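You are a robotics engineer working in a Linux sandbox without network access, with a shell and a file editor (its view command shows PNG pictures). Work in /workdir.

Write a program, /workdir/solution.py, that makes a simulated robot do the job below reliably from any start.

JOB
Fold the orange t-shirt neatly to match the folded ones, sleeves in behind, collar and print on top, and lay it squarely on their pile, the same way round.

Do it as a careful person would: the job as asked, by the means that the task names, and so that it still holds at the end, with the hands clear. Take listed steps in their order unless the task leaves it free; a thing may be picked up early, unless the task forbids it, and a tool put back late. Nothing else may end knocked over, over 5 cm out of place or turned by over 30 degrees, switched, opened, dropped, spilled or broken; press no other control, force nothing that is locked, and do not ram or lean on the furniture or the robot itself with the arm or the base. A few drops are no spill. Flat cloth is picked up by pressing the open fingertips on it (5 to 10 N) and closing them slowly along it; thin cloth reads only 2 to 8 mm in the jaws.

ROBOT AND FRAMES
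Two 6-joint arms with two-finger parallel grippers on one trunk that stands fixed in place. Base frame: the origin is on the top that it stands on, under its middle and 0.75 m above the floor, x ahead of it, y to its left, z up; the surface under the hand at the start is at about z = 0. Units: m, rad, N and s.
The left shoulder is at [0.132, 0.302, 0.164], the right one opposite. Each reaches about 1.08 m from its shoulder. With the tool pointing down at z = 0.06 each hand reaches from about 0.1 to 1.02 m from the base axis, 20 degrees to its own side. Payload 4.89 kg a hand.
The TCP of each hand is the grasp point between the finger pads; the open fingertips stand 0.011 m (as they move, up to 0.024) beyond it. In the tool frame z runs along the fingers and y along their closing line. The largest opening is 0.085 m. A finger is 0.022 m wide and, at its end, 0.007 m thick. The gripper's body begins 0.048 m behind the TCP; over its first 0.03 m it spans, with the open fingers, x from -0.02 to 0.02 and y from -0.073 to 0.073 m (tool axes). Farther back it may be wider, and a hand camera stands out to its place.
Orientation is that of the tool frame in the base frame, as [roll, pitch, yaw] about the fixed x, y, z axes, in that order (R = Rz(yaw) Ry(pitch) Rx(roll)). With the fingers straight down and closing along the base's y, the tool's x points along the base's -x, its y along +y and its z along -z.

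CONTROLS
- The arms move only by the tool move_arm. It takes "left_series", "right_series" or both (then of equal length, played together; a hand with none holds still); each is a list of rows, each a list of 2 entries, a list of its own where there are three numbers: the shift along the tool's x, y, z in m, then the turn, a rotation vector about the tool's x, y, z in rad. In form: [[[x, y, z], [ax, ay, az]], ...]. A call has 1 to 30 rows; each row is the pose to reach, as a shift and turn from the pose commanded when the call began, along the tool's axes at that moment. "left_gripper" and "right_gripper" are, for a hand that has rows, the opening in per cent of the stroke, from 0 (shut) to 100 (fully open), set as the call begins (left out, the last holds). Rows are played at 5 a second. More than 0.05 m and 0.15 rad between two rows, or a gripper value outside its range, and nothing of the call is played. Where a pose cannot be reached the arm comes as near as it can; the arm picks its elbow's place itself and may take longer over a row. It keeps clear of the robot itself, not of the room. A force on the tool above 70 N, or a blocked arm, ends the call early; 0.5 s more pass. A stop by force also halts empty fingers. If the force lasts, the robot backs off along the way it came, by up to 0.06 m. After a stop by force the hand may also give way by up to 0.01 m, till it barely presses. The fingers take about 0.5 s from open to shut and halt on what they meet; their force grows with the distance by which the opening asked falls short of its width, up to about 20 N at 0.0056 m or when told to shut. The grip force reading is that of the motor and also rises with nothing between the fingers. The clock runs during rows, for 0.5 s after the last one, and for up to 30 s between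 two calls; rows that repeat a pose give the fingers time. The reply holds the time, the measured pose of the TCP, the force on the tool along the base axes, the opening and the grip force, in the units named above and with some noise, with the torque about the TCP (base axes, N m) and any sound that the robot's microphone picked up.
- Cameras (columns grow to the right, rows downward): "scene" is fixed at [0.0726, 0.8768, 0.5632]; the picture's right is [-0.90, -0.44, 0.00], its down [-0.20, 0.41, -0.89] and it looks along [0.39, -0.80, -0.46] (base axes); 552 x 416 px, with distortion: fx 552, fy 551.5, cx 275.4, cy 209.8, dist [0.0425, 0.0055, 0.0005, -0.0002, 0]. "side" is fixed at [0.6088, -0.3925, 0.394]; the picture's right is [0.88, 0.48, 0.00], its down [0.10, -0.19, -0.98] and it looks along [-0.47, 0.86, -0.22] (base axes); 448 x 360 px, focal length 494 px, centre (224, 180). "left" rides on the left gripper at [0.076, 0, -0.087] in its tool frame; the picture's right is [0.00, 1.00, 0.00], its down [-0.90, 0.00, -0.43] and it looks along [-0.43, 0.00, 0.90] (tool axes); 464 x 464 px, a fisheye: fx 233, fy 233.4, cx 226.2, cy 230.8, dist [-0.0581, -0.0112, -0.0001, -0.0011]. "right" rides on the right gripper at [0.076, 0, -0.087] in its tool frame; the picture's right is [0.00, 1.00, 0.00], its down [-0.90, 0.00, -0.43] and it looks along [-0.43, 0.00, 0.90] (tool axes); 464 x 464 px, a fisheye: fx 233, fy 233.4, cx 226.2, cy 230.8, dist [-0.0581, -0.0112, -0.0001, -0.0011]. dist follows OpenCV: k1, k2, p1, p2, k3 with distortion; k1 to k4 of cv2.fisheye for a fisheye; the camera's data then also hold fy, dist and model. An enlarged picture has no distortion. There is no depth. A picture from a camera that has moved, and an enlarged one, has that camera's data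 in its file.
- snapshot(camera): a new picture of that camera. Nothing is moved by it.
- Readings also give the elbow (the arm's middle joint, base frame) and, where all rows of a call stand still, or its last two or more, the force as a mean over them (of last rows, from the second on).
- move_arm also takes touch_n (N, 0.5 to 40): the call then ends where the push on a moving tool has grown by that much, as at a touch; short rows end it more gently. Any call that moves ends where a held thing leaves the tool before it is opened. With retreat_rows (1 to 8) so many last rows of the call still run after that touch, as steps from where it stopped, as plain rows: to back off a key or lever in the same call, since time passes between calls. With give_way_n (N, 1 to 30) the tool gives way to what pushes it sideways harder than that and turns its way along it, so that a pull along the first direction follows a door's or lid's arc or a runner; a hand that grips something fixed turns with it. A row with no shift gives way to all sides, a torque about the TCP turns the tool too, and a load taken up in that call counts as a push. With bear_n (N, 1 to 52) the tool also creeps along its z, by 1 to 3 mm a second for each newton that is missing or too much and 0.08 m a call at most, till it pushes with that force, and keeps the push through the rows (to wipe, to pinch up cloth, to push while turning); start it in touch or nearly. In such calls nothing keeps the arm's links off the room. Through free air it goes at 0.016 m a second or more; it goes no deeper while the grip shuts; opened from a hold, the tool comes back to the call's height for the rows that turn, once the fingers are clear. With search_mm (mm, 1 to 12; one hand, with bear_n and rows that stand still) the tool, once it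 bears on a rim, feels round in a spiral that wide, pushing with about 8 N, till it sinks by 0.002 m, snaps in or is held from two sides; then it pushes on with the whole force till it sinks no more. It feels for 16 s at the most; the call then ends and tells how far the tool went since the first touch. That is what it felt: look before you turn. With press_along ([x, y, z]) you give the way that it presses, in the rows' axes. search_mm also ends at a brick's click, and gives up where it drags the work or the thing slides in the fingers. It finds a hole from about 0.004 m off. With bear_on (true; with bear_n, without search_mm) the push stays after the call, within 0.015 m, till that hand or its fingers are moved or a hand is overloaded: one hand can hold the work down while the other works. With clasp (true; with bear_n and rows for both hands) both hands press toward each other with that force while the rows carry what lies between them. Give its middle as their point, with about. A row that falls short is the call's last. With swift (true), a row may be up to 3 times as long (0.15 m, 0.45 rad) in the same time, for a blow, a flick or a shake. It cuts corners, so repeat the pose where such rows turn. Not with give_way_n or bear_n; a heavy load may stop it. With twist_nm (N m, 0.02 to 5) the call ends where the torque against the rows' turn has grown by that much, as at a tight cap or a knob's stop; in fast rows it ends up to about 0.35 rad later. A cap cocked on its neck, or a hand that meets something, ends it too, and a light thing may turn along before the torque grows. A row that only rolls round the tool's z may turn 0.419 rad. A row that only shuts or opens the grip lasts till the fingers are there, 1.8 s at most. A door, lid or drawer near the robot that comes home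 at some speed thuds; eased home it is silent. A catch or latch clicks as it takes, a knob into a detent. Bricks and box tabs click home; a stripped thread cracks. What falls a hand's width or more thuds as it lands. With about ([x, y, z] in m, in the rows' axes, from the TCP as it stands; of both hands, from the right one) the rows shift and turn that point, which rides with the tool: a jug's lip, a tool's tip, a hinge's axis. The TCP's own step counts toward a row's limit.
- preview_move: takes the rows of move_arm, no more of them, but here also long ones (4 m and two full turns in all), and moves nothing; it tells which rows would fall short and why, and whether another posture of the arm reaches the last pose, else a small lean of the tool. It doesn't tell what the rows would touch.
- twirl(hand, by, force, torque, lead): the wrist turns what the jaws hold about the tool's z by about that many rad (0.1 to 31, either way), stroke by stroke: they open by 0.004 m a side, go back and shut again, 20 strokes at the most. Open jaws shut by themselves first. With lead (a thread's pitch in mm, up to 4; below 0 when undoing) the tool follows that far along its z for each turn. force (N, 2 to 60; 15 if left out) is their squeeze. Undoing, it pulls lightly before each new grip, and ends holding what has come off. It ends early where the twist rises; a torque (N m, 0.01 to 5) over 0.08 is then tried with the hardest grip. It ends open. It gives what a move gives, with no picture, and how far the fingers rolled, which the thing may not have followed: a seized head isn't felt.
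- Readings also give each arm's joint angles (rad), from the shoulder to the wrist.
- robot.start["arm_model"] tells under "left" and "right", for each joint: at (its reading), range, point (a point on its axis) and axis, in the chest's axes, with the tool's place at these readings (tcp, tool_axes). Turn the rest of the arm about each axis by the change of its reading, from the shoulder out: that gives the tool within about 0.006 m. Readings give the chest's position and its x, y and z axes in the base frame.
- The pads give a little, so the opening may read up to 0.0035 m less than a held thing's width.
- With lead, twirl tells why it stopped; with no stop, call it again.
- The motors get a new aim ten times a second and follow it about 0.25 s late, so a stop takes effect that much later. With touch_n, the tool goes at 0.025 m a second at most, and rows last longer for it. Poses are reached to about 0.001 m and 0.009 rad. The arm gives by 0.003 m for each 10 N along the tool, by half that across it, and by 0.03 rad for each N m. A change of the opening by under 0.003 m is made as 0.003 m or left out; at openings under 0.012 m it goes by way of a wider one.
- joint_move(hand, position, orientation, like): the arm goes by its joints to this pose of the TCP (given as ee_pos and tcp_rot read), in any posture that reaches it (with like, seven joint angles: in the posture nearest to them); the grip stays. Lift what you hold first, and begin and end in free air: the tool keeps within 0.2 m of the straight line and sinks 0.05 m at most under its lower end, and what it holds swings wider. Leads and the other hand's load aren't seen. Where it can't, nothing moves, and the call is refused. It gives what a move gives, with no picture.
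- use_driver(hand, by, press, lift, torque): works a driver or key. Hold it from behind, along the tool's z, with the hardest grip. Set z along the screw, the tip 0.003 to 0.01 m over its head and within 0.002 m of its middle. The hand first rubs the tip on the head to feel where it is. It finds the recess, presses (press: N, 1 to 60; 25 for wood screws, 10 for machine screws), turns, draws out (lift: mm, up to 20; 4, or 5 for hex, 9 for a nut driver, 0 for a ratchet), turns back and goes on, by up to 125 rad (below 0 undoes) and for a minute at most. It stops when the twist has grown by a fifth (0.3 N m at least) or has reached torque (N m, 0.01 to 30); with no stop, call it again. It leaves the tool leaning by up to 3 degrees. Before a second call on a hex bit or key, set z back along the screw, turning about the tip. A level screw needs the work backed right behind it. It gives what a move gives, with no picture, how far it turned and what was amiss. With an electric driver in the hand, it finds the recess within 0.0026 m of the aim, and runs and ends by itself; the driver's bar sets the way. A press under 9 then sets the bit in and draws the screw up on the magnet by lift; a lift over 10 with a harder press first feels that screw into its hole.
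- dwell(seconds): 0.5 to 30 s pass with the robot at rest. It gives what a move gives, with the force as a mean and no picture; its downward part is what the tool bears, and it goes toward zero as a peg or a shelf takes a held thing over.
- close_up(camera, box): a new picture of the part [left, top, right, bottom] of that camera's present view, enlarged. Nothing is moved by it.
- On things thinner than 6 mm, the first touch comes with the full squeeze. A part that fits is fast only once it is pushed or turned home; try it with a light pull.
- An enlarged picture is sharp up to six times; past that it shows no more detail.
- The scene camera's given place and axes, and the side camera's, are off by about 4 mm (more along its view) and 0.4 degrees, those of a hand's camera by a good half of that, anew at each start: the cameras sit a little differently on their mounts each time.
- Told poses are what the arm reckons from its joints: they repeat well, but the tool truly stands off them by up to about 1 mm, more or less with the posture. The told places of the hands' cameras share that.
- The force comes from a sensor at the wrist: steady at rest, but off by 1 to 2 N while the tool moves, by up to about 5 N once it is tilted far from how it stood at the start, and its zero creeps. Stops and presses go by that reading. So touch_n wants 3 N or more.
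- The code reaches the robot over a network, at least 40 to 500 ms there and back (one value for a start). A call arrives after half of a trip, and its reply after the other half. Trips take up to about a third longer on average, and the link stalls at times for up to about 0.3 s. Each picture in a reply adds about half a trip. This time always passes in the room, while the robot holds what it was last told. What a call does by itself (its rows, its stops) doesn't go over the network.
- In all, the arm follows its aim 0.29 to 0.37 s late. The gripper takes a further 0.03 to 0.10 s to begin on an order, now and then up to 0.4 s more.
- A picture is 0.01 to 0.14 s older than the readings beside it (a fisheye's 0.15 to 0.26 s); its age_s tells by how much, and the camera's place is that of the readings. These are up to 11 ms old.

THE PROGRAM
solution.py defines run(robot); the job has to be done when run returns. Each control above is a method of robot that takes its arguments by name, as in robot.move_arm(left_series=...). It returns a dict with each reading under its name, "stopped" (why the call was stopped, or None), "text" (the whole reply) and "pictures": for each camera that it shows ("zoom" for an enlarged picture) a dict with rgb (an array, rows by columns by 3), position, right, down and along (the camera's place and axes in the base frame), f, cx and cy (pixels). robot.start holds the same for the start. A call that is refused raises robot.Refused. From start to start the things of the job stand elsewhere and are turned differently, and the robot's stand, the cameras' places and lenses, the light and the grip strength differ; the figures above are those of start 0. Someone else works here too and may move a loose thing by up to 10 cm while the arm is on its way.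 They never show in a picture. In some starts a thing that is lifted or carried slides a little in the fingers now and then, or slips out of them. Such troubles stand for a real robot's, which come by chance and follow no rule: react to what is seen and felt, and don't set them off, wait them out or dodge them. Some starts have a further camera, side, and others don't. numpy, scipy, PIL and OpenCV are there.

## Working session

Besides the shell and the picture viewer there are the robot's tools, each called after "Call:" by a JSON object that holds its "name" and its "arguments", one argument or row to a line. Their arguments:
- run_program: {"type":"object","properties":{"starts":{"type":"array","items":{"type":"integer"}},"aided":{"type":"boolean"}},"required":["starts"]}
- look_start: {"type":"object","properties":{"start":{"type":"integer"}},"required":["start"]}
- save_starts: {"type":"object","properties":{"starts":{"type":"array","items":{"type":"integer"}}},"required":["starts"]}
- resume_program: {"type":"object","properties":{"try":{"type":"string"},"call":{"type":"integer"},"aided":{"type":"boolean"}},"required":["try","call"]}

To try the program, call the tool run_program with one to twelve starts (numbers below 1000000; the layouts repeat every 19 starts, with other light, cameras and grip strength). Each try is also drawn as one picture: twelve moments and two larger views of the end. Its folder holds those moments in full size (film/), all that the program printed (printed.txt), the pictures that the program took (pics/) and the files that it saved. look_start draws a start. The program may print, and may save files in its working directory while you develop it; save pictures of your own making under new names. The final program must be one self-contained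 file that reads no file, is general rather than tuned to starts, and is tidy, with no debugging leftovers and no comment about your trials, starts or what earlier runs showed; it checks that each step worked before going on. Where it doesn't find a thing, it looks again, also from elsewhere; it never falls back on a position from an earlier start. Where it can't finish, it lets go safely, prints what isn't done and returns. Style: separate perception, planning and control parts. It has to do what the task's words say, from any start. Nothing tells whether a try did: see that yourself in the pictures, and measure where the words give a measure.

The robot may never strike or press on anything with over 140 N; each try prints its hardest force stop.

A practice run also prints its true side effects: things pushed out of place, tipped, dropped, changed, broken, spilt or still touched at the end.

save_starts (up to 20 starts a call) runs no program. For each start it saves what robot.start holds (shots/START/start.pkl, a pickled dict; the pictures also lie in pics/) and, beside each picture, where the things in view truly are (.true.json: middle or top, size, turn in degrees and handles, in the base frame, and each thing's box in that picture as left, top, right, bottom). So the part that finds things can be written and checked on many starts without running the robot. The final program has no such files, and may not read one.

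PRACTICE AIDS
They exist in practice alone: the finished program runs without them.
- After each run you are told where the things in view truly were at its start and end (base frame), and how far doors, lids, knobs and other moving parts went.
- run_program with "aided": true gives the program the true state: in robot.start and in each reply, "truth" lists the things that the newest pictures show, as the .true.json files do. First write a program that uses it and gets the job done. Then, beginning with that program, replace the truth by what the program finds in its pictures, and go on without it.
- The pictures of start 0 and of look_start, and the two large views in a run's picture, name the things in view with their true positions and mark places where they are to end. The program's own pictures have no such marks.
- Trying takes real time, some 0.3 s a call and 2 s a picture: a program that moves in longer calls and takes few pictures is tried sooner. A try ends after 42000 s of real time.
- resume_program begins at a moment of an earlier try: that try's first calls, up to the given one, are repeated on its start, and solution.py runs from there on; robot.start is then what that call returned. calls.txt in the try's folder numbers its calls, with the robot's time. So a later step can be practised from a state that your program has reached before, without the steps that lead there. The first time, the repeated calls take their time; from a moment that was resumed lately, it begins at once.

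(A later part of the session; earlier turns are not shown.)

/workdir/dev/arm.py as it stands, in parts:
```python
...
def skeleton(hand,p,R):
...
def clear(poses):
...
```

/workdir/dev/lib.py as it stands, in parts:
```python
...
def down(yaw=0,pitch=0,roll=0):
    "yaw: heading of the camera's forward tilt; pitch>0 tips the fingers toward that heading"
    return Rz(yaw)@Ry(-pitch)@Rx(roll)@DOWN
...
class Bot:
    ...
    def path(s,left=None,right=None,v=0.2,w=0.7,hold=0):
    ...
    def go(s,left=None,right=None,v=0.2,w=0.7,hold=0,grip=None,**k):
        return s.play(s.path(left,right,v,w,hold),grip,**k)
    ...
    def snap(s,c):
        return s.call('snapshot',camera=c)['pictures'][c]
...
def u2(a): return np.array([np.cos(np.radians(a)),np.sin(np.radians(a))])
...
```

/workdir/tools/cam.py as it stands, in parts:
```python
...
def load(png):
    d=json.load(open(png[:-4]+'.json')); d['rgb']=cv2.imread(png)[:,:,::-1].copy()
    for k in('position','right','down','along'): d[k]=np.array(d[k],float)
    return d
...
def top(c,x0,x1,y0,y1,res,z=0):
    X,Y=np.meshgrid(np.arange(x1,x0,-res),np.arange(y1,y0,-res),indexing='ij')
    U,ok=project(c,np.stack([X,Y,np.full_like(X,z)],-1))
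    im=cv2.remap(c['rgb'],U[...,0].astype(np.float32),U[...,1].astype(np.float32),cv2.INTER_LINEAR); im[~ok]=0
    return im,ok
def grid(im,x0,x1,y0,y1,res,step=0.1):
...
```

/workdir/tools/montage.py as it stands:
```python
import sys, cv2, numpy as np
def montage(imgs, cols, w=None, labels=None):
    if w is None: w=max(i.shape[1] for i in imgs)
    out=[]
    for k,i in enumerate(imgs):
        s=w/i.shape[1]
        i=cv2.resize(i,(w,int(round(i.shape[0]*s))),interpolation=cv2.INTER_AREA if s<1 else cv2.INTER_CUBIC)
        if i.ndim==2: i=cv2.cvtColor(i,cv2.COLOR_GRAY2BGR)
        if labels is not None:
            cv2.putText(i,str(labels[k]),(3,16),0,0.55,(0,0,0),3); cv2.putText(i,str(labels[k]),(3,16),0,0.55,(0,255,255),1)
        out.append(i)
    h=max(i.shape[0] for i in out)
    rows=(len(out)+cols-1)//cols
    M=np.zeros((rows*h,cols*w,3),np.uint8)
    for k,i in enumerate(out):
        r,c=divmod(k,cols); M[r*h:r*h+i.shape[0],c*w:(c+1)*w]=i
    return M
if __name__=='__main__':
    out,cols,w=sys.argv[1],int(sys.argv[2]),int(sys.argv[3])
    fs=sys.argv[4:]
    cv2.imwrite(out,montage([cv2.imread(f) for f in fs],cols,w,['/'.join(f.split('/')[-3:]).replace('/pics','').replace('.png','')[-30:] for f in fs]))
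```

```bash
cd /workdir; d=runs/014_start38; cut -c1-200 $d/log.txt; python3 tools/montage.py viz/a.png 4 400 $d/o_*.png $(ls $d/pics/*.png | tail -9)
```

```text
Mon Dec 28 08:22:03 2026
#1 t=121.3 (12s) r [0.3651, 0.0841, 0.0398] o=0.0512 F=[0.3, -0.1, 1.0] 
#2 t=122.9 (29s) r [0.3652, 0.0844, 0.0269] o=0.0516 F=[-0.2, -0.7, 3.6] stopped in row 3 (right hand): the force on the tool changed by as much as was asked; the commanded pose now lies on the row's 
#3 t=124.4 (41s) r [0.364, 0.0843, 0.0282] o=0.0044 F=[-2.4, -0.8, 7.2] 
#4 t=126.0 (42s) r [0.4051, -0.0497, 0.0726] o=0.0040 F=[-0.5, -0.2, 0.1] 
#6 t=128.2 (55s) r [0.6071, -0.1918, 0.0722] o=0.0040 F=[-0.5, -0.2, -0.3] 
#8 t=133.8 (152s) r [0.2223, -0.2412, 0.1138] o=0.0036 F=[0.1, -0.5, -0.1] 
  TRUTH c [0.268, -0.274, 0.04] own [[0.348, -0.297, 0.014], [0.325, -0.336, 0.01], [0.194, -0.322, 0.05], [0.318, -0.261, 0.022]] neck [0.34, -0.35, 0.002] open 0.21 top 0.113
[0.246, -0.674, 0.0, 2.611, 1.937, 1.571, 2.178]
#10 t=137.4 (97s) l [0.4006, 0.0995, 0.2501] o=0.0344 F=[-0.2, -0.7, 1.6] 
#12 t=138.5 (33s) r [0.1667, -0.2276, 0.1163] o=0.0036 F=[0.6, -0.6, 0.0] 
#14 t=140.3 (38s) r [0.0276, -0.193, 0.082] o=0.0036 F=[1.0, -0.5, 0.2] 
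  TRUTH c [0.107, -0.214, 0.056] own [[0.196, -0.211, 0.059], [0.198, -0.242, 0.051], [0.055, -0.288, 0.046], [0.153, -0.186, 0.058]] neck [0.203, -0.267, 0.051] open 0.24 top 0.083
#17 t=141.7 (23s) r [0.0278, -0.1931, 0.0819] o=0.0428 F=[0.3, -0.3, 0.7] 
#18 t=143.0 (18s) r [0.0208, -0.1824, 0.174] o=0.0428 F=[0.2, -0.4, 0.6]  right hand out of reach, approached as far as the arm can: row 3 (row 3: joint 6 at its end (1 is at the shoulder); short by 0
#19 t=144.6 (3s) r [0.2004, -0.2007, 0.3305] o=0.0428 F=[0.1, -0.1, -0.2] 
#20 t=145.7 (2s) r [0.2004, -0.2008, 0.3306] o=0.0848 F=[0.0, -0.2, 0.1] 
  TRUTH c [0.107, -0.214, 0.055] own [[0.196, -0.211, 0.059], [0.198, -0.242, 0.052], [0.055, -0.287, 0.045], [0.154, -0.185, 0.058]] neck [0.203, -0.267, 0.051] open 0.25 top 0.081
```

View /workdir/viz/a.png

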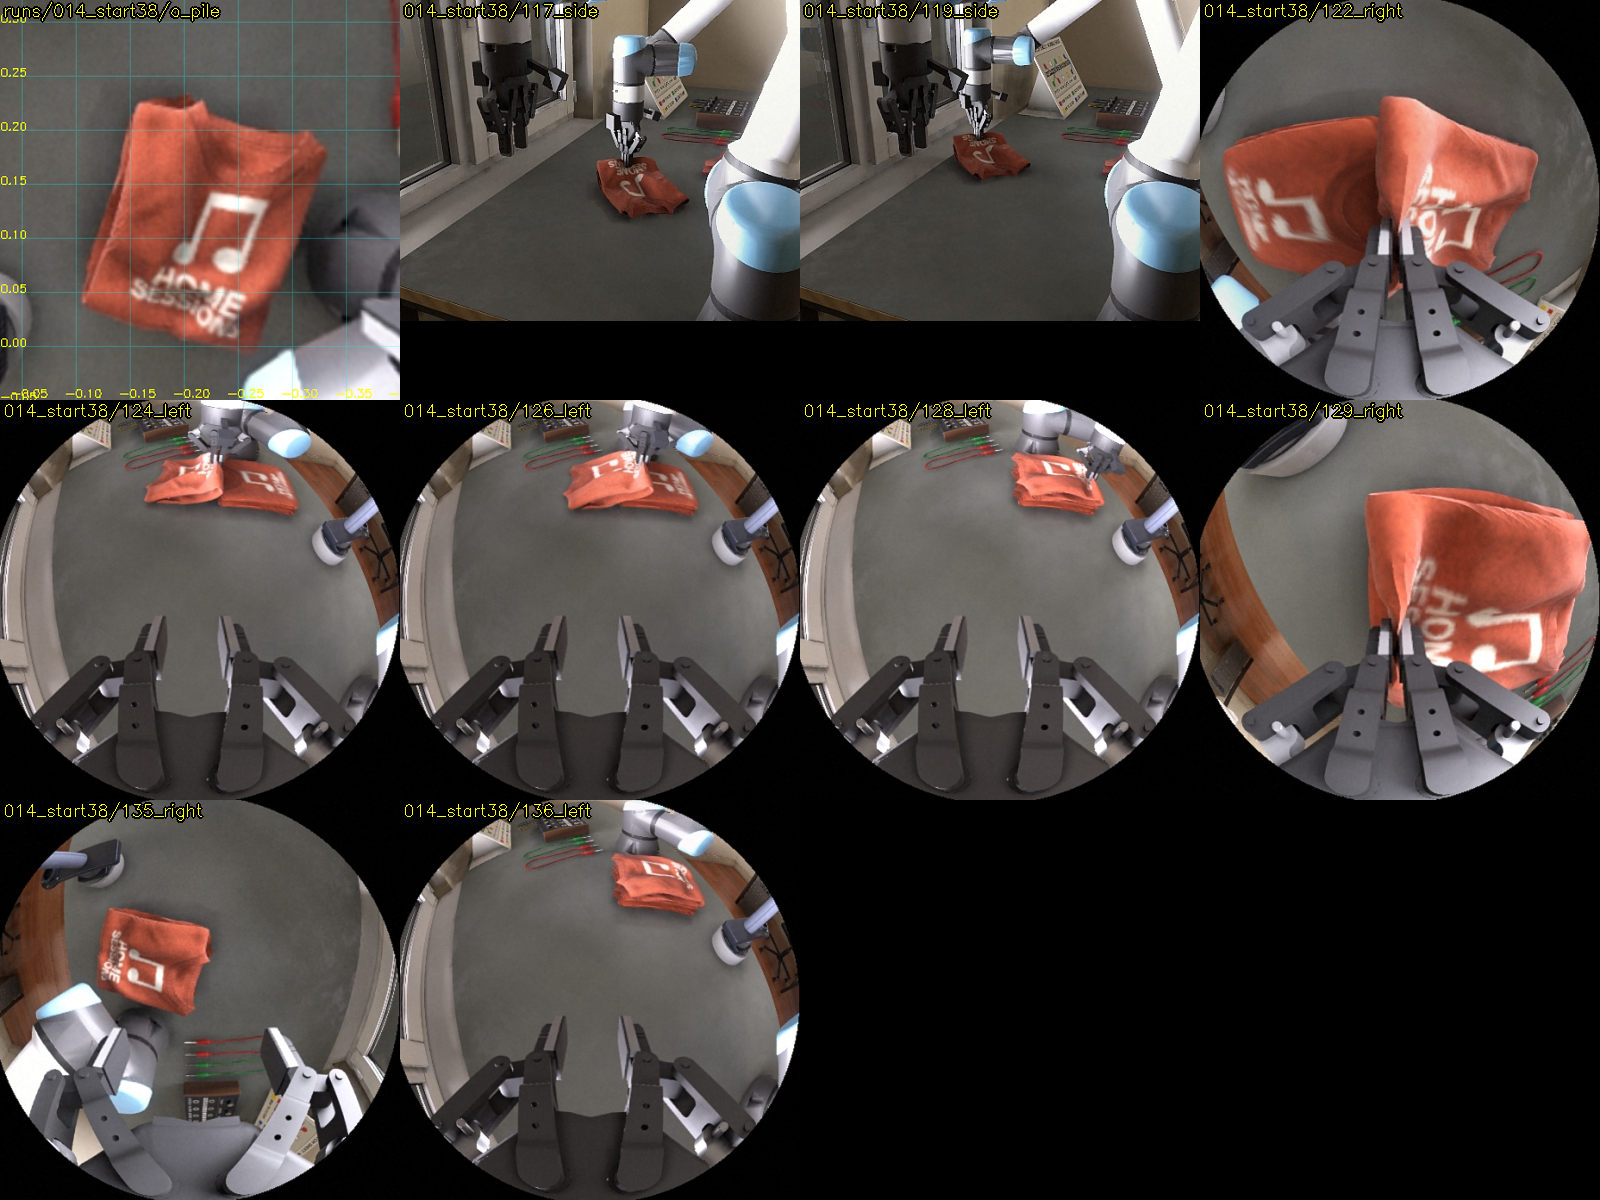

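```bash
cd /workdir; cp solution.py dev/e14.py; python3 - <<'E'
import sys,pickle
sys.path.insert(0,'/workdir/dev')
from lib import *
ims=[];lab=[]
B=(-0.3,0.9,-0.6,0.9,0.004)
for i in range(19):
    s=pickle.load(open('shots/%d/start.pkl'%i,'rb'))
    print(i,s['left_ee_pos'],np.round(s['left_tcp_rot'],2),s['right_ee_pos'],np.round(s['right_tcp_rot'],2),np.round(s['pictures']['scene']['position'],2), np.round(s['pictures']['scene']['along'],2))
    if i in (0,12,1,2,4,17):
        for c in('left','right','scene'):
            im,ok=top(s['pictures'][c],*B); ims.append(grid(im[:,:,::-1].copy(),*B,step=0.2)); lab.append('%d %s'%(i,c))
cv2.imwrite('viz/a.png',montage(ims,6,300,lab))
print({k:(v if k!='rgb' else v.shape) for k,v in s['pictures']['left'].items()})
E
```

```text
0 [0.4583, 0.506, 0.2886] [-3.14  0.   -3.14] [0.3876, 0.0284, 0.3693] [ 3.14  0.   -3.14] [0.07 0.88 0.56] [ 0.39 -0.8  -0.46]
1 [0.4369, 0.4766, 0.3419] [-3.14  0.    3.14] [0.4717, 0.0578, 0.2872] [3.14 0.   3.14] [0.82 0.66 0.63] [-0.63 -0.6  -0.49]
2 [0.4621, 0.5974, 0.2655] [-3.14  0.   -3.14] [0.5606, 0.027, 0.3012] [-3.14  0.    3.14] [ 0.26 -0.25  0.89] [ 0.12  0.5  -0.86]
3 [0.5346, 0.5558, 0.3423] [3.14 0.   3.14] [0.3875, 0.031, 0.3455] [ 3.14  0.   -3.14] [-0.25  0.94  0.85] [ 0.58 -0.59 -0.55]
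4 [0.4234, 0.4824, 0.3207] [-3.14  0.    3.14] [0.3882, 0.0114, 0.3724] [3.14 0.   3.14] [0.81 0.31 0.8 ] [-0.69 -0.1  -0.72]
5 [0.3586, 0.5123, 0.3108] [ 3.14  0.   -3.14] [0.3871, 0.0314, 0.3618] [ 3.14  0.   -3.14] [0.71 0.65 0.69] [-0.54 -0.53 -0.66]
6 [0.4486, 0.4302, 0.3314] [-3.14  0.   -3.14] [0.3867, 0.0385, 0.3723] [3.14 0.   3.14] [0.79 0.6  0.65] [-0.63 -0.57 -0.52]
7 [0.4083, 0.5756, 0.2733] [-3.14  0.    3.14] [0.4709, 0.0606, 0.2797] [ 3.14  0.   -3.14] [0.71 0.69 0.76] [-0.48 -0.56 -0.67]
8 [0.5939, 0.5442, 0.3422] [-3.14  0.    3.14] [0.3867, 0.0381, 0.3426] [-3.14  0.   -3.14] [0.87 0.63 0.78] [-0.58 -0.46 -0.67]
9 [0.4438, 0.572, 0.3439] [3.14 0.   3.14] [0.3882, 0.0078, 0.362] [-3.14  0.    3.14] [0.86 0.74 0.62] [-0.68 -0.58 -0.44]
10 [0.3954, 0.5117, 0.3203] [ 3.14  0.   -3.14] [0.5607, -0.0153, 0.3238] [3.14 0.   3.14] [0.81 0.49 0.83] [-0.61 -0.39 -0.69]
11 [0.384, 0.5013, 0.3512] [3.14 0.   3.14] [0.474, 0.0225, 0.2902] [ 3.14  0.   -3.14] [0.86 0.26 0.82] [-0.71 -0.01 -0.7 ]
12 [0.4424, 0.4649, 0.3535] [-3.14  0.   -3.14] [0.3849, 0.0535, 0.3474] [-3.14  0.   -3.14] [-0.05  0.78  0.61] [ 0.59 -0.6  -0.54]
13 [0.4252, 0.4884, 0.3021] [-3.14  0.   -3.14] [0.4669, 0.0866, 0.3417] [ 3.14  0.   -3.14] [0.74 0.38 0.8 ] [-0.61 -0.19 -0.77]
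14 [0.4313, 0.5728, 0.3495] [3.14 0.   3.14] [0.5608, -0.0174, 0.3183] [-3.14  0.    3.14] [1.04 0.56 0.66] [-0.8  -0.37 -0.46]
15 [0.4512, 0.6362, 0.3745] [ 3.14  0.   -3.14] [0.4746, 0.0143, 0.3262] [3.14 0.   3.14] [0.79 0.69 0.84] [-0.54 -0.48 -0.7 ]
16 [0.3722, 0.4852, 0.2814] [-3.14  0.   -3.14] [0.3848, 0.0519, 0.3677] [-3.14  0.   -3.14] [ 0.61 -0.2   0.68] [-0.45  0.67 -0.58]
17 [0.3935, 0.4908, 0.331] [ 3.14  0.   -3.14] [0.4742, 0.0039, 0.3406] [3.14 0.   3.14] [0.93 0.48 0.67] [-0.79 -0.34 -0.51]
18 [0.4297, 0.5191, 0.3377] [-3.14 -0.   -3.14] [0.5614, 0.0048, 0.3006] [-3.14  0.   -3.14] [1.04 0.68 1.05] [-0.61 -0.44 -0.66]
{'position': array([0.3542, 0.5176, 0.4244]), 'right': array([3.e-04, 1.e+00, 3.e-04]), 'down': array([ 9.041e-01, -4.000e-04,  4.271e-01]), 'along': array([ 4.271e-01,  1.000e-04, -9.041e-01]), 'f': 233.0, 'cx': 226.2, 'cy': 230.8, 'fy': 233.4, 'dist': array([-0.0581, -0.0112, -0.0001, -0.0011]), 'model': 'fisheye', 'age_s': 0.183, 'rgb': (464, 464, 3)}
```

View /workdir/viz/a.png

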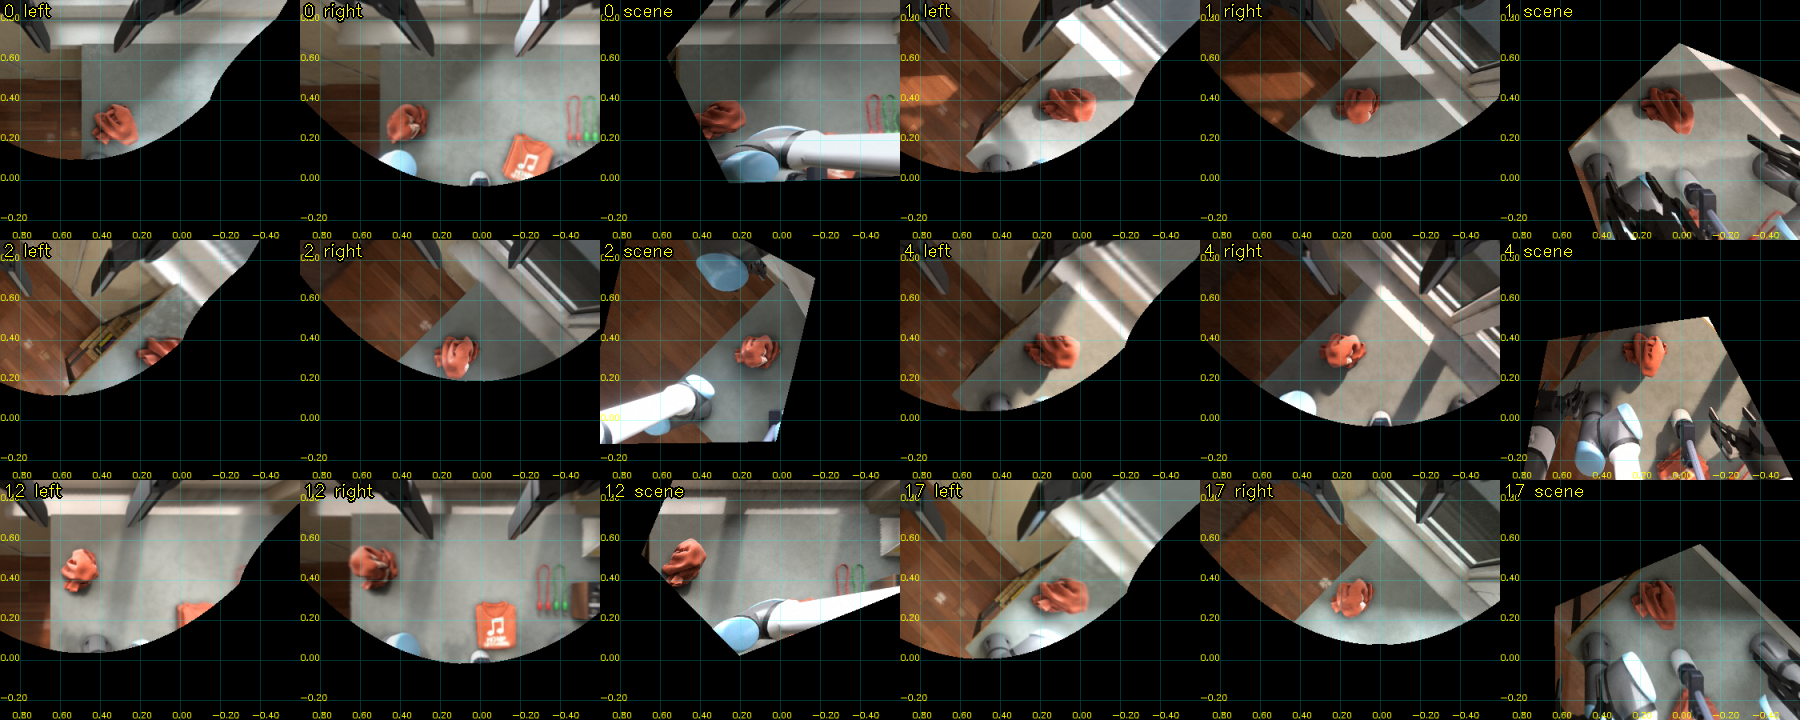

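```bash
cd /workdir; cat >> dev/arm.py <<'E'
def wallgap(hand,p,R,normal,far):
    C,_=skeleton(hand,np.array(p,float),R)
    return min((far-max(a[:2]@normal,b[:2]@normal)-r,n) for a,b,r,n in C[2:])
E
cat > solution.py <<'E'
import sys,pickle
sys.path.insert(0,'/workdir/dev')
from lib import *
from arm import *
V1={'left':((0.36,0.36,0.42),down(0)),'right':((0.30,0.04,0.42),down(0))}
V2=((0.10,-0.16,0.46),down(0,-15))
@logged
def run(robot):
    b=Bot(robot); out={}
    b.go(**{h:[w] for h,w in V1.items()},v=0.24)
    for h in V1: out[h]=b.snap(h)
    out['truth1']=b.truth
    b.go(right=[((0.22,-0.12,0.45),down(0,-5)),V2],v=0.24); p=out['back']=b.snap('right'); out['truth2']=b.truth
    B=(-0.42,0.32,-0.36,0.12,0.002); im,ok=top(p,*B,z=0.04); f=cv2.GaussianBlur(im.astype(np.float32),(0,0),1)+4
    m=((f[...,0]/f[...,1]>1.45)&(f[...,0]>120)&ok).astype(np.float32); m=cv2.GaussianBlur(m,(0,0),30); r,c=np.unravel_index(m.argmax(),m.shape)
    pc=np.array([B[1]-r*B[4],B[3]-c*B[4]]); print(pc)
    w=((pc[0]+0.03,-0.2,0.33),down(90)) if pc[0]<-0.1 else ((0.25,-0.16,0.33),down(0))
    b.go(right=[w],v=0.24); out['pile']=b.snap('right'); out['truth3']=b.truth; out['start']=dict(robot.start)
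    pickle.dump(out,open('survey.pkl','wb'))
if __name__=='__main__':
    n=u2(-45)
    print(clear(V1),[wallgap(h,*V1[h],n,0.53) for h in V1])
    for w in(((0.22,-0.12,0.45),down(0,-5)),V2,((-0.2,-0.2,0.33),down(90)),((-0.05,-0.18,0.4),down(45)),((0.25,-0.16,0.33),down(0))): print(clear({'right':w,'left':V1['left']}),wallgap('right',*w,n,0.53))
    for i in range(19):
        s=pickle.load(open('shots/%d/start.pkl'%i,'rb'))
        if i not in (0,5,12,13,16): print(i,wallgap('right',s['right_ee_pos'],down(0),n,0.53))
E
python3 solution.py
```

```text
(np.float64(0.15840043931914607), 'elbow', 'pole', 'left') [(np.float64(0.4787867965644035), 'grip'), (np.float64(0.13128790893337017), 'elbow')]
(np.float64(0.144106412323603), 'cam', 'pole', 'right') (np.float64(0.10520347271384364), 'w1')
(np.float64(0.11798550838958177), 'cam', 'pole', 'right') (np.float64(0.12530748960686552), 'w1')
(np.float64(0.15840043931914607), 'elbow', 'pole', 'left') (np.float64(-0.03854527536134916), 'elbow')
(np.float64(0.11902461638154796), 'grip', 'pole', 'right') (np.float64(-0.02252511854518424), 'elbow')
(np.float64(0.15840043931914607), 'elbow', 'pole', 'left') (np.float64(0.08663166103767864), 'w1')
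1 (np.float64(0.06668183614537324), 'w1')
2 (np.float64(-0.0030954884183157713), 'w1')
3 (np.float64(0.10097838929377737), 'w1')
4 (np.float64(0.08996064212736907), 'w1')
6 (np.float64(0.10557469114186355), 'w1')
7 (np.float64(0.06870455265351474), 'w1')
8 (np.float64(0.10535306112846851), 'w1')
9 (np.float64(0.08804204475817781), 'w1')
10 (np.float64(-0.025183672733271677), 'w1')
11 (np.float64(0.04618254050237706), 'w1')
14 (np.float64(-0.0263126180544739), 'w1')
15 (np.float64(0.04149288637980301), 'w1')
17 (np.float64(0.0362900474643759), 'w1')
18 (np.float64(-0.01525989680625358), 'w1')
```

```bash
cd /workdir; python3 - <<'E'
import sys
sys.path.insert(0,'/workdir/dev')
from lib import *
from arm import *
n=u2(-45)
for y in(-0.12,-0.16,-0.2):
  print('y',y)
  for z in(0.08,0.12,0.2,0.3,0.45):
    print(z,*['%6.3f/%5.3f'%(wallgap('right',(x,y,z),down(90),n,0.55)[0],clear({'right':((x,y,z),down(90))})[0]) for x in(0.15,0.05,0,-0.05,-0.1,-0.15,-0.2,-0.25,-0.3)])
E
```

```text
y -0.12
0.08  0.144/0.106  0.102/0.063  0.085/0.053  0.080/0.063  0.088/0.076  0.109/0.091  0.138/0.097  0.172/0.093  0.186/0.109
0.12  0.143/0.115  0.090/0.063  0.067/0.053  0.056/0.063  0.060/0.083  0.078/0.105  0.107/0.097  0.141/0.093  0.179/0.109
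0.2  0.140/0.115  0.076/0.063  0.047/0.053  0.029/0.063  0.026/0.084  0.040/0.115  0.065/0.097  0.098/0.093  0.136/0.109
0.3  0.140/0.115  0.073/0.063  0.041/0.053  0.020/0.063  0.013/0.084  0.022/0.115  0.043/0.097  0.074/0.093  0.111/0.109
0.45  0.141/0.115  0.083/0.063  0.055/0.053  0.037/0.063  0.031/0.084  0.039/0.115  0.058/0.097  0.087/0.093  0.122/0.109
y -0.16
0.08  0.151/0.085  0.093/0.072  0.060/0.074  0.044/0.088  0.050/0.106  0.073/0.125  0.107/0.129  0.145/0.121  0.179/0.132
0.12  0.151/0.111  0.084/0.080  0.045/0.081  0.022/0.095  0.022/0.120  0.041/0.138  0.073/0.129  0.113/0.121  0.154/0.132
0.2  0.151/0.138  0.077/0.101  0.031/0.093  0.000/0.101 -0.009/0.120  0.003/0.145  0.031/0.129  0.068/0.121  0.110/0.132
0.3  0.151/0.145  0.076/0.101  0.030/0.093 -0.004/0.101 -0.017/0.120 -0.011/0.145  0.012/0.129  0.045/0.121  0.085/0.132
0.45  0.151/0.145  0.086/0.101  0.046/0.093  0.017/0.101  0.005/0.120  0.010/0.145  0.030/0.129  0.060/0.121  0.097/0.132
y -0.2
0.08  0.139/0.056  0.101/0.028  0.041/0.029  0.006/0.046  0.006/0.077  0.033/0.105  0.074/0.131  0.119/0.149  0.163/0.156
0.12  0.139/0.078  0.097/0.038  0.031/0.039 -0.012/0.055 -0.020/0.084  0.001/0.122  0.039/0.151  0.084/0.149  0.131/0.156
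0.2  0.139/0.108  0.095/0.087  0.024/0.088 -0.026/0.100 -0.045/0.123 -0.034/0.155 -0.003/0.160  0.039/0.149  0.085/0.156
0.3  0.139/0.159  0.096/0.139  0.027/0.133 -0.025/0.139 -0.048/0.157 -0.043/0.178 -0.019/0.160  0.018/0.149  0.061/0.156
0.45  0.139/0.178  0.104/0.139  0.044/0.133 -0.001/0.139 -0.021/0.157 -0.018/0.178  0.003/0.160  0.035/0.149  0.075/0.156
```

```bash
cd /workdir; python3 - <<'E'
s=open('solution.py').read()
s=s.replace("((pc[0]+0.03,-0.2,0.33),down(90)) if","((-0.04,-0.14,0.30),down(-10,-28)) if").replace("((-0.2,-0.2,0.33),down(90)),((-0.05,-0.18,0.4),down(45))","((-0.04,-0.14,0.30),down(-10,-28))")
open('solution.py','w').write(s)
E
python3 solution.py | head -5
```

```text
(np.float64(0.15840043931914607), 'elbow', 'pole', 'left') [(np.float64(0.4787867965644035), 'grip'), (np.float64(0.13128790893337017), 'elbow')]
(np.float64(0.144106412323603), 'cam', 'pole', 'right') (np.float64(0.10520347271384364), 'w1')
(np.float64(0.11798550838958177), 'cam', 'pole', 'right') (np.float64(0.12530748960686552), 'w1')
(np.float64(0.06118771619228266), 'grip', 'pole', 'right') (np.float64(0.07814713411114671), 'elbow')
(np.float64(0.15840043931914607), 'elbow', 'pole', 'left') (np.float64(0.08663166103767864), 'w1')
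```

Call:
{"name": "run_program", "arguments": {
  "starts": [0,1,2,3,4,5,6,7,8,9],
  "aided": true
}}

```text
start 0: the program ran to its end; ended at 8 s after 7 calls; force stops 0; side effects: none; picture: runs/015_start0/film.png
truly, at the start (base frame, m): orange t-shirt middle [0.285, 0.34, 0.034], its own corners (two of the hem, then the upper outer ends) [[0.365, 0.335, 0.001], [0.293, 0.332, 0.001], [0.243, 0.441, 0.001], [0.331, 0.273, 0.001]], the middle of its top edge [0.206, 0.361, 0.01], 18% lying open; window handle middle [0.779, 0.006, 0.377], turned to 0.0 degrees (shut 0.0, open 90.0)
truly, at the end (base frame, m): orange t-shirt middle [0.285, 0.34, 0.034], its own corners (two of the hem, then the upper outer ends) [[0.365, 0.335, 0.001], [0.293, 0.332, 0.001], [0.243, 0.441, 0.001], [0.331, 0.273, 0.001]], the middle of its top edge [0.206, 0.361, 0.01], 18% lying open; folded orange t-shirt middle [0.115, -0.224, 0.031], turned -111.0 degrees; folded orange t-shirt middle [0.121, -0.223, 0.01], turned -112.0 degrees; red plug middle [0.212, -0.441, 0.007], turned 90.0 degrees
truly, parts that move: window handle turns from 0 (shut) to 90 (open) degrees: 0 at the start, 0 to 0 on the way, 0 at the end
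20 s real

start 1: the program ran to its end; ended at 7 s after 7 calls; force stops 0; side effects: none; picture: runs/015_start1/film.png
truly, at the start (base frame, m): orange t-shirt middle [0.376, 0.096, 0.034], its own corners (two of the hem, then the upper outer ends) [[0.44, 0.049, 0.001], [0.378, 0.085, 0.001], [0.396, 0.204, 0.001], [0.378, 0.015, 0.001]], the middle of its top edge [0.32, 0.157, 0.01], 18% lying open
truly, at the end (base frame, m): orange t-shirt middle [0.376, 0.096, 0.034], its own corners (two of the hem, then the upper outer ends) [[0.44, 0.049, 0.001], [0.378, 0.085, 0.001], [0.396, 0.204, 0.001], [0.378, 0.015, 0.001]], the middle of its top edge [0.32, 0.157, 0.01], 18% lying open; folded orange t-shirt middle [-0.26, -0.06, 0.031], turned -117.0 degrees; folded orange t-shirt middle [-0.251, -0.061, 0.01], turned -118.0 degrees; red plug middle [-0.304, -0.32, 0.007], turned 45.0 degrees
truly, parts that move: window handle turns from 0 (shut) to 90 (open) degrees: 0 at the start, 0 to 0 on the way, 0 at the end
19 s real

start 2: the program ran to its end; ended at 9 s after 7 calls; force stops 0; side effects: none; picture: runs/015_start2/film.png
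truly, at the start (base frame, m): orange t-shirt middle [0.333, 0.105, 0.034], its own corners (two of the hem, then the upper outer ends) [[0.399, 0.06, 0.001], [0.335, 0.094, 0.001], [0.349, 0.213, 0.001], [0.338, 0.024, 0.001]], the middle of its top edge [0.275, 0.164, 0.009], 18% lying open
truly, at the end (base frame, m): orange t-shirt middle [0.333, 0.105, 0.034], its own corners (two of the hem, then the upper outer ends) [[0.399, 0.06, 0.001], [0.335, 0.094, 0.001], [0.349, 0.213, 0.001], [0.338, 0.024, 0.001]], the middle of its top edge [0.275, 0.164, 0.009], 18% lying open; folded orange t-shirt middle [-0.232, -0.031, 0.031], turned -117.0 degrees; folded orange t-shirt middle [-0.223, -0.032, 0.01], turned -118.0 degrees; red plug middle [-0.304, -0.32, 0.007], turned 45.0 degrees
truly, parts that move: window handle turns from 0 (shut) to 90 (open) degrees: 0 at the start, 0 to 0 on the way, 0 at the end
23 s real

start 3: the program ran to its end; ended at 7 s after 7 calls; force stops 0; side effects: none; picture: runs/015_start3/film.png
truly, at the start (base frame, m): orange t-shirt middle [0.36, 0.197, 0.034], its own corners (two of the hem, then the upper outer ends) [[0.409, 0.135, 0.001], [0.359, 0.186, 0.001], [0.407, 0.296, 0.001], [0.34, 0.118, 0.001]], the middle of its top edge [0.322, 0.27, 0.01], 18% lying open
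truly, at the end (base frame, m): orange t-shirt middle [0.36, 0.197, 0.034], its own corners (two of the hem, then the upper outer ends) [[0.409, 0.135, 0.001], [0.359, 0.186, 0.001], [0.407, 0.296, 0.001], [0.34, 0.118, 0.001]], the middle of its top edge [0.322, 0.27, 0.01], 18% lying open; folded orange t-shirt middle [-0.223, -0.031, 0.031], turned -139.0 degrees; folded orange t-shirt middle [-0.22, -0.037, 0.01], turned -140.0 degrees; red plug middle [-0.304, -0.249, 0.007], turned 45.0 degrees; red patch lead middle [-0.227, -0.356, 0.003]; red plug middle [-0.333, -0.279, 0.007], turned 45.0 degrees
truly, parts that move: window handle turns from 0 (shut) to 90 (open) degrees: 0 at the start, 0 to 0 on the way, 0 at the end
19 s real

start 4: the program ran to its end; ended at 8 s after 7 calls; force stops 0; side effects: none; picture: runs/015_start4/film.png
truly, at the start (base frame, m): orange t-shirt middle [0.344, 0.172, 0.034], its own corners (two of the hem, then the upper outer ends) [[0.401, 0.116, 0.001], [0.345, 0.16, 0.001], [0.379, 0.275, 0.001], [0.335, 0.091, 0.001]], the middle of its top edge [0.298, 0.24, 0.01], 18% lying open; window handle middle [0.414, -0.334, 0.377], turned to 0.0 degrees (shut 0.0, open 90.0)
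truly, at the end (base frame, m): orange t-shirt middle [0.344, 0.172, 0.034], its own corners (two of the hem, then the upper outer ends) [[0.401, 0.116, 0.001], [0.345, 0.16, 0.001], [0.379, 0.275, 0.001], [0.335, 0.091, 0.001]], the middle of its top edge [0.298, 0.24, 0.01], 18% lying open; folded orange t-shirt middle [-0.239, -0.012, 0.031], turned -141.0 degrees; folded orange t-shirt middle [-0.238, -0.021, 0.01], turned -143.0 degrees; red plug middle [-0.304, -0.249, 0.007], turned 45.0 degrees; red patch lead middle [-0.227, -0.356, 0.003]; red plug middle [-0.333, -0.279, 0.007], turned 45.0 degrees
truly, parts that move: window handle turns from 0 (shut) to 90 (open) degrees: 0 at the start, 0 to 0 on the way, 0 at the end
21 s real

start 5: the program ran to its end; ended at 9 s after 7 calls; force stops 0; side effects: none; picture: runs/015_start5/film.png
truly, at the start (base frame, m): orange t-shirt middle [0.396, 0.334, 0.034], its own corners (two of the hem, then the upper outer ends) [[0.467, 0.37, 0.001], [0.406, 0.331, 0.001], [0.308, 0.4, 0.001], [0.469, 0.3, 0.001]], the middle of its top edge [0.316, 0.312, 0.01], 18% lying open
truly, at the end (base frame, m): orange t-shirt middle [0.396, 0.334, 0.034], its own corners (two of the hem, then the upper outer ends) [[0.467, 0.37, 0.001], [0.406, 0.331, 0.001], [0.308, 0.4, 0.001], [0.469, 0.3, 0.001]], the middle of its top edge [0.316, 0.312, 0.01], 18% lying open; folded orange t-shirt middle [0.108, -0.197, 0.031], turned -115.0 degrees; folded orange t-shirt middle [0.113, -0.194, 0.01], turned -116.0 degrees; red plug middle [0.212, -0.441, 0.007], turned 90.0 degrees
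22 s real

start 6: the program ran to its end; ended at 8 s after 7 calls; force stops 0; side effects: none; picture: runs/015_start6/film.png
truly, at the start (base frame, m): orange t-shirt middle [0.302, 0.142, 0.034], its own corners (two of the hem, then the upper outer ends) [[0.349, 0.077, 0.001], [0.301, 0.131, 0.001], [0.353, 0.238, 0.001], [0.28, 0.064, 0.001]], the middle of its top edge [0.267, 0.217, 0.01], 18% lying open; window handle middle [0.414, -0.405, 0.377], turned to 0.0 degrees (shut 0.0, open 90.0)
truly, at the end (base frame, m): orange t-shirt middle [0.302, 0.142, 0.034], its own corners (two of the hem, then the upper outer ends) [[0.349, 0.077, 0.001], [0.301, 0.131, 0.001], [0.353, 0.238, 0.001], [0.28, 0.064, 0.001]], the middle of its top edge [0.267, 0.217, 0.01], 18% lying open; folded orange t-shirt middle [-0.24, -0.024, 0.031], turned -133.0 degrees; folded orange t-shirt middle [-0.232, -0.028, 0.01], turned -135.0 degrees; red plug middle [-0.304, -0.32, 0.007], turned 45.0 degrees
truly, parts that move: window handle turns from 0 (shut) to 90 (open) degrees: 0 at the start, 0 to 0 on the way, 0 at the end
23 s real

start 7: the program ran to its end; ended at 6 s after 7 calls; force stops 0; side effects: none; picture: runs/015_start7/film.png
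truly, at the start (base frame, m): orange t-shirt middle [0.245, 0.155, 0.034], its own corners (two of the hem, then the upper outer ends) [[0.301, 0.099, 0.001], [0.245, 0.144, 0.001], [0.28, 0.259, 0.001], [0.235, 0.075, 0.001]], the middle of its top edge [0.198, 0.224, 0.01], 18% lying open
truly, at the end (base frame, m): orange t-shirt middle [0.245, 0.155, 0.034], its own corners (two of the hem, then the upper outer ends) [[0.301, 0.099, 0.001], [0.245, 0.144, 0.001], [0.28, 0.259, 0.001], [0.235, 0.075, 0.001]], the middle of its top edge [0.198, 0.224, 0.01], 18% lying open; folded orange t-shirt middle [-0.286, -0.051, 0.031], turned -102.0 degrees; folded orange t-shirt middle [-0.282, -0.053, 0.01], turned -104.0 degrees
truly, parts that move: window handle turns from 0 (shut) to 90 (open) degrees: 0 at the start, 0 to 0 on the way, 0 at the end
19 s real

start 8: the program ran to its end; ended at 7 s after 7 calls; force stops 0; side effects: none; picture: runs/015_start8/film.png
truly, at the start (base frame, m): orange t-shirt middle [0.34, 0.191, 0.034], its own corners (two of the hem, then the upper outer ends) [[0.389, 0.128, 0.001], [0.34, 0.18, 0.001], [0.389, 0.289, 0.001], [0.32, 0.112, 0.001]], the middle of its top edge [0.304, 0.265, 0.009], 18% lying open; window handle middle [0.414, -0.405, 0.377], turned to 0.0 degrees (shut 0.0, open 90.0)
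truly, at the end (base frame, m): orange t-shirt middle [0.34, 0.191, 0.034], its own corners (two of the hem, then the upper outer ends) [[0.389, 0.128, 0.001], [0.34, 0.18, 0.001], [0.389, 0.289, 0.001], [0.32, 0.112, 0.001]], the middle of its top edge [0.304, 0.265, 0.009], 18% lying open; folded orange t-shirt middle [-0.206, -0.097, 0.031], turned -134.0 degrees; folded orange t-shirt middle [-0.198, -0.102, 0.01], turned -135.0 degrees; red plug middle [-0.304, -0.32, 0.007], turned 45.0 degrees
truly, parts that move: window handle turns from 0 (shut) to 90 (open) degrees: 0 at the start, 0 to 0 on the way, 0 at the end
20 s real

start 9: the program ran to its end; ended at 6 s after 7 calls; force stops 0; side effects: none; picture: runs/015_start9/film.png
truly, at the start (base frame, m): orange t-shirt middle [0.306, 0.127, 0.034], its own corners (two of the hem, then the upper outer ends) [[0.349, 0.06, 0.001], [0.304, 0.116, 0.001], [0.363, 0.22, 0.001], [0.279, 0.051, 0.001]], the middle of its top edge [0.276, 0.204, 0.009], 18% lying open
truly, at the end (base frame, m): orange t-shirt middle [0.306, 0.127, 0.034], its own corners (two of the hem, then the upper outer ends) [[0.349, 0.06, 0.001], [0.304, 0.116, 0.001], [0.363, 0.22, 0.001], [0.279, 0.051, 0.001]], the middle of its top edge [0.276, 0.204, 0.009], 18% lying open; folded orange t-shirt middle [-0.215, -0.064, 0.031], turned -117.0 degrees; folded orange t-shirt middle [-0.206, -0.065, 0.01], turned -118.0 degrees; red plug middle [-0.304, -0.32, 0.007], turned 45.0 degrees
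truly, parts that move: window handle turns from 0 (shut) to 90 (open) degrees: 0 at the start, 0 to 0 on the way, 0 at the end
18 s real
```

Call:
{"name": "run_program", "arguments": {
  "starts": [10,11,12,13,14,15,16,17,18],
  "aided": true
}}

```text
start 10: the program ran to its end; ended at 9 s after 7 calls; force stops 0; side effects: none; picture: runs/016_start10/film.png
truly, at the start (base frame, m): orange t-shirt middle [0.331, 0.11, 0.034], its own corners (two of the hem, then the upper outer ends) [[0.394, 0.061, 0.001], [0.333, 0.099, 0.001], [0.355, 0.217, 0.001], [0.331, 0.029, 0.001]], the middle of its top edge [0.278, 0.173, 0.01], 18% lying open; window handle middle [0.414, -0.405, 0.377], turned to 0.0 degrees (shut 0.0, open 90.0)
truly, at the end (base frame, m): orange t-shirt middle [0.331, 0.11, 0.034], its own corners (two of the hem, then the upper outer ends) [[0.394, 0.061, 0.001], [0.333, 0.099, 0.001], [0.355, 0.217, 0.001], [0.331, 0.029, 0.001]], the middle of its top edge [0.278, 0.173, 0.01], 18% lying open; folded orange t-shirt middle [-0.207, -0.076, 0.031], turned -123.0 degrees; folded orange t-shirt middle [-0.195, -0.076, 0.01], turned -124.0 degrees; red plug middle [-0.304, -0.32, 0.007], turned 45.0 degrees
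truly, parts that move: window handle turns from 0 (shut) to 90 (open) degrees: 0 at the start, 0 to 0 on the way, 0 at the end
25 s real

start 11: the program ran to its end; ended at 8 s after 7 calls; force stops 0; side effects: none; picture: runs/016_start11/film.png
truly, at the start (base frame, m): orange t-shirt middle [0.32, 0.118, 0.034], its own corners (two of the hem, then the upper outer ends) [[0.361, 0.05, 0.001], [0.318, 0.107, 0.001], [0.379, 0.21, 0.001], [0.291, 0.042, 0.001]], the middle of its top edge [0.292, 0.196, 0.01], 18% lying open; window handle middle [0.414, -0.405, 0.377], turned to 0.0 degrees (shut 0.0, open 90.0)
truly, at the end (base frame, m): orange t-shirt middle [0.32, 0.118, 0.034], its own corners (two of the hem, then the upper outer ends) [[0.361, 0.05, 0.001], [0.318, 0.107, 0.001], [0.379, 0.21, 0.001], [0.291, 0.042, 0.001]], the middle of its top edge [0.292, 0.196, 0.01], 18% lying open; folded orange t-shirt middle [-0.237, -0.07, 0.031], turned -128.0 degrees; folded orange t-shirt middle [-0.226, -0.072, 0.01], turned -130.0 degrees; red plug middle [-0.304, -0.32, 0.007], turned 45.0 degrees
truly, parts that move: window handle turns from 0 (shut) to 90 (open) degrees: 0 at the start, 0 to 0 on the way, 0 at the end
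22 s real

start 12: the program ran to its end; ended at 6 s after 7 calls; force stops 0; side effects: none; picture: runs/016_start12/film.png
truly, at the start (base frame, m): orange t-shirt middle [0.449, 0.492, 0.034], its own corners (two of the hem, then the upper outer ends) [[0.526, 0.512, 0.001], [0.459, 0.487, 0.001], [0.378, 0.575, 0.001], [0.514, 0.442, 0.001]], the middle of its top edge [0.367, 0.487, 0.01], 18% lying open; folded orange t-shirt middle [0.185, -0.069, 0.031], turned -89.0 degrees; folded orange t-shirt middle [0.193, -0.067, 0.01], turned -90.0 degrees
truly, at the end (base frame, m): orange t-shirt middle [0.449, 0.492, 0.034], its own corners (two of the hem, then the upper outer ends) [[0.526, 0.512, 0.001], [0.459, 0.487, 0.001], [0.378, 0.575, 0.001], [0.514, 0.442, 0.001]], the middle of its top edge [0.367, 0.487, 0.01], 18% lying open; folded orange t-shirt middle [0.185, -0.069, 0.031], turned -89.0 degrees; folded orange t-shirt middle [0.193, -0.067, 0.01], turned -90.0 degrees; red plug middle [0.262, -0.291, 0.007], turned 90.0 degrees; red plug middle [0.262, -0.333, 0.007], turned 90.0 degrees; green plug middle [0.262, -0.374, 0.007], turned 90.0 degrees; red patch lead middle [0.391, -0.312, 0.003]; green plug middle [0.262, -0.416, 0.007], turned 90.0 degrees; green patch lead middle [0.391, -0.395, 0.003]; synthesizer tune knob middle [0.358, -0.496, 0.064], turned to 135.0 degrees (shut 0.0, open 270.0)
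truly, parts that move: synthesizer tune knob turns from 0 (shut) to 270 (open) degrees: 135 at the start, 135 to 135 on the way, 135 at the end
18 s real

start 13: the program ran to its end; ended at 6 s after 7 calls; force stops 0; side effects: none; picture: runs/016_start13/film.png
truly, at the start (base frame, m): orange t-shirt middle [0.273, 0.338, 0.034], its own corners (two of the hem, then the upper outer ends) [[0.346, 0.368, 0.001], [0.283, 0.334, 0.001], [0.19, 0.41, 0.001], [0.344, 0.298, 0.001]], the middle of its top edge [0.192, 0.321, 0.01], 18% lying open; window handle middle [0.779, 0.006, 0.377], turned to 0.0 degrees (shut 0.0, open 90.0)
truly, at the end (base frame, m): orange t-shirt middle [0.273, 0.338, 0.034], its own corners (two of the hem, then the upper outer ends) [[0.346, 0.368, 0.001], [0.283, 0.334, 0.001], [0.19, 0.41, 0.001], [0.344, 0.298, 0.001]], the middle of its top edge [0.192, 0.321, 0.01], 18% lying open; folded orange t-shirt middle [0.135, -0.206, 0.031], turned -110.0 degrees; folded orange t-shirt middle [0.141, -0.206, 0.01], turned -112.0 degrees; red plug middle [0.212, -0.441, 0.007], turned 90.0 degrees
truly, parts that move: window handle turns from 0 (shut) to 90 (open) degrees: 0 at the start, 0 to 0 on the way, 0 at the end
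18 s real

start 14: the program ran to its end; ended at 6 s after 7 calls; force stops 0; side effects: none; picture: runs/016_start14/film.png
truly, at the start (base frame, m): orange t-shirt middle [0.335, 0.188, 0.034], its own corners (two of the hem, then the upper outer ends) [[0.392, 0.133, 0.001], [0.335, 0.177, 0.001], [0.368, 0.293, 0.001], [0.326, 0.108, 0.001]], the middle of its top edge [0.287, 0.256, 0.01], 18% lying open
truly, at the end (base frame, m): orange t-shirt middle [0.335, 0.188, 0.034], its own corners (two of the hem, then the upper outer ends) [[0.392, 0.133, 0.001], [0.335, 0.177, 0.001], [0.368, 0.293, 0.001], [0.326, 0.108, 0.001]], the middle of its top edge [0.287, 0.256, 0.01], 18% lying open; folded orange t-shirt middle [-0.234, -0.04, 0.031], turned -125.0 degrees; folded orange t-shirt middle [-0.222, -0.04, 0.01], turned -126.0 degrees; red plug middle [-0.304, -0.32, 0.007], turned 45.0 degrees
truly, parts that move: window handle turns from 0 (shut) to 90 (open) degrees: 0 at the start, 0 to 0 on the way, 0 at the end
19 s real

start 15: the program ran to its end; ended at 7 s after 7 calls; force stops 0; side effects: none; picture: runs/016_start15/film.png
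truly, at the start (base frame, m): orange t-shirt middle [0.347, 0.184, 0.034], its own corners (two of the hem, then the upper outer ends) [[0.399, 0.123, 0.001], [0.347, 0.173, 0.001], [0.39, 0.284, 0.001], [0.331, 0.104, 0.001]], the middle of its top edge [0.306, 0.256, 0.01], 18% lying open; window handle middle [0.414, -0.334, 0.377], turned to 0.0 degrees (shut 0.0, open 90.0)
truly, at the end (base frame, m): orange t-shirt middle [0.347, 0.184, 0.034], its own corners (two of the hem, then the upper outer ends) [[0.399, 0.123, 0.001], [0.347, 0.173, 0.001], [0.39, 0.284, 0.001], [0.331, 0.104, 0.001]], the middle of its top edge [0.306, 0.256, 0.01], 18% lying open; folded orange t-shirt middle [-0.198, -0.056, 0.031], turned -144.0 degrees; folded orange t-shirt middle [-0.197, -0.065, 0.01], turned -146.0 degrees; red plug middle [-0.304, -0.249, 0.007], turned 45.0 degrees; red patch lead middle [-0.227, -0.356, 0.003]; red plug middle [-0.333, -0.279, 0.007], turned 45.0 degrees
truly, parts that move: window handle turns from 0 (shut) to 90 (open) degrees: 0 at the start, 0 to 0 on the way, 0 at the end
20 s real

start 16: the program ran to its end; ended at 7 s after 7 calls; force stops 0; side effects: none; picture: runs/016_start16/film.png
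truly, at the start (base frame, m): orange t-shirt middle [0.318, 0.357, 0.034], its own corners (two of the hem, then the upper outer ends) [[0.397, 0.371, 0.001], [0.327, 0.351, 0.001], [0.253, 0.445, 0.001], [0.379, 0.303, 0.001]], the middle of its top edge [0.236, 0.358, 0.01], 18% lying open; window handle middle [0.779, 0.006, 0.377], turned to 0.0 degrees (shut 0.0, open 90.0)
truly, at the end (base frame, m): orange t-shirt middle [0.318, 0.357, 0.034], its own corners (two of the hem, then the upper outer ends) [[0.397, 0.371, 0.001], [0.327, 0.351, 0.001], [0.253, 0.445, 0.001], [0.379, 0.303, 0.001]], the middle of its top edge [0.236, 0.358, 0.01], 18% lying open; folded orange t-shirt middle [0.128, -0.183, 0.031], turned -76.0 degrees; folded orange t-shirt middle [0.136, -0.174, 0.01], turned -78.0 degrees; red plug middle [0.212, -0.441, 0.007], turned 90.0 degrees
truly, parts that move: window handle turns from 0 (shut) to 90 (open) degrees: 0 at the start, 0 to 0 on the way, 0 at the end
19 s real

start 17: the program ran to its end; ended at 8 s after 7 calls; force stops 0; side effects: none; picture: runs/016_start17/film.png
truly, at the start (base frame, m): orange t-shirt middle [0.318, 0.128, 0.034], its own corners (two of the hem, then the upper outer ends) [[0.391, 0.096, 0.001], [0.323, 0.118, 0.001], [0.313, 0.237, 0.001], [0.338, 0.049, 0.001]], the middle of its top edge [0.25, 0.175, 0.01], 18% lying open; window handle middle [0.343, -0.405, 0.377], turned to 0.0 degrees (shut 0.0, open 90.0)
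truly, at the end (base frame, m): orange t-shirt middle [0.318, 0.128, 0.034], its own corners (two of the hem, then the upper outer ends) [[0.391, 0.096, 0.001], [0.323, 0.118, 0.001], [0.313, 0.237, 0.001], [0.338, 0.049, 0.001]], the middle of its top edge [0.25, 0.175, 0.01], 18% lying open; folded orange t-shirt middle [-0.269, -0.053, 0.031], turned -117.0 degrees; folded orange t-shirt middle [-0.26, -0.054, 0.01], turned -118.0 degrees
truly, parts that move: window handle turns from 0 (shut) to 90 (open) degrees: 0 at the start, 0 to 0 on the way, 0 at the end
22 s real

start 18: the program ran to its end; ended at 9 s after 7 calls; force stops 0; side effects: none; picture: runs/016_start18/film.png
truly, at the start (base frame, m): orange t-shirt middle [0.329, 0.118, 0.034], its own corners (two of the hem, then the upper outer ends) [[0.394, 0.073, 0.001], [0.331, 0.107, 0.001], [0.345, 0.226, 0.001], [0.333, 0.037, 0.001]], the middle of its top edge [0.271, 0.177, 0.01], 18% lying open; window handle middle [0.414, -0.405, 0.377], turned to 0.0 degrees (shut 0.0, open 90.0)
truly, at the end (base frame, m): orange t-shirt middle [0.329, 0.118, 0.034], its own corners (two of the hem, then the upper outer ends) [[0.394, 0.073, 0.001], [0.331, 0.107, 0.001], [0.345, 0.226, 0.001], [0.333, 0.037, 0.001]], the middle of its top edge [0.271, 0.177, 0.01], 18% lying open; folded orange t-shirt middle [-0.211, -0.06, 0.031], turned -121.0 degrees; folded orange t-shirt middle [-0.199, -0.06, 0.01], turned -123.0 degrees; red plug middle [-0.304, -0.32, 0.007], turned 45.0 degrees
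truly, parts that move: window handle turns from 0 (shut) to 90 (open) degrees: 0 at the start, 0 to 0 on the way, 0 at the end
23 s real
```

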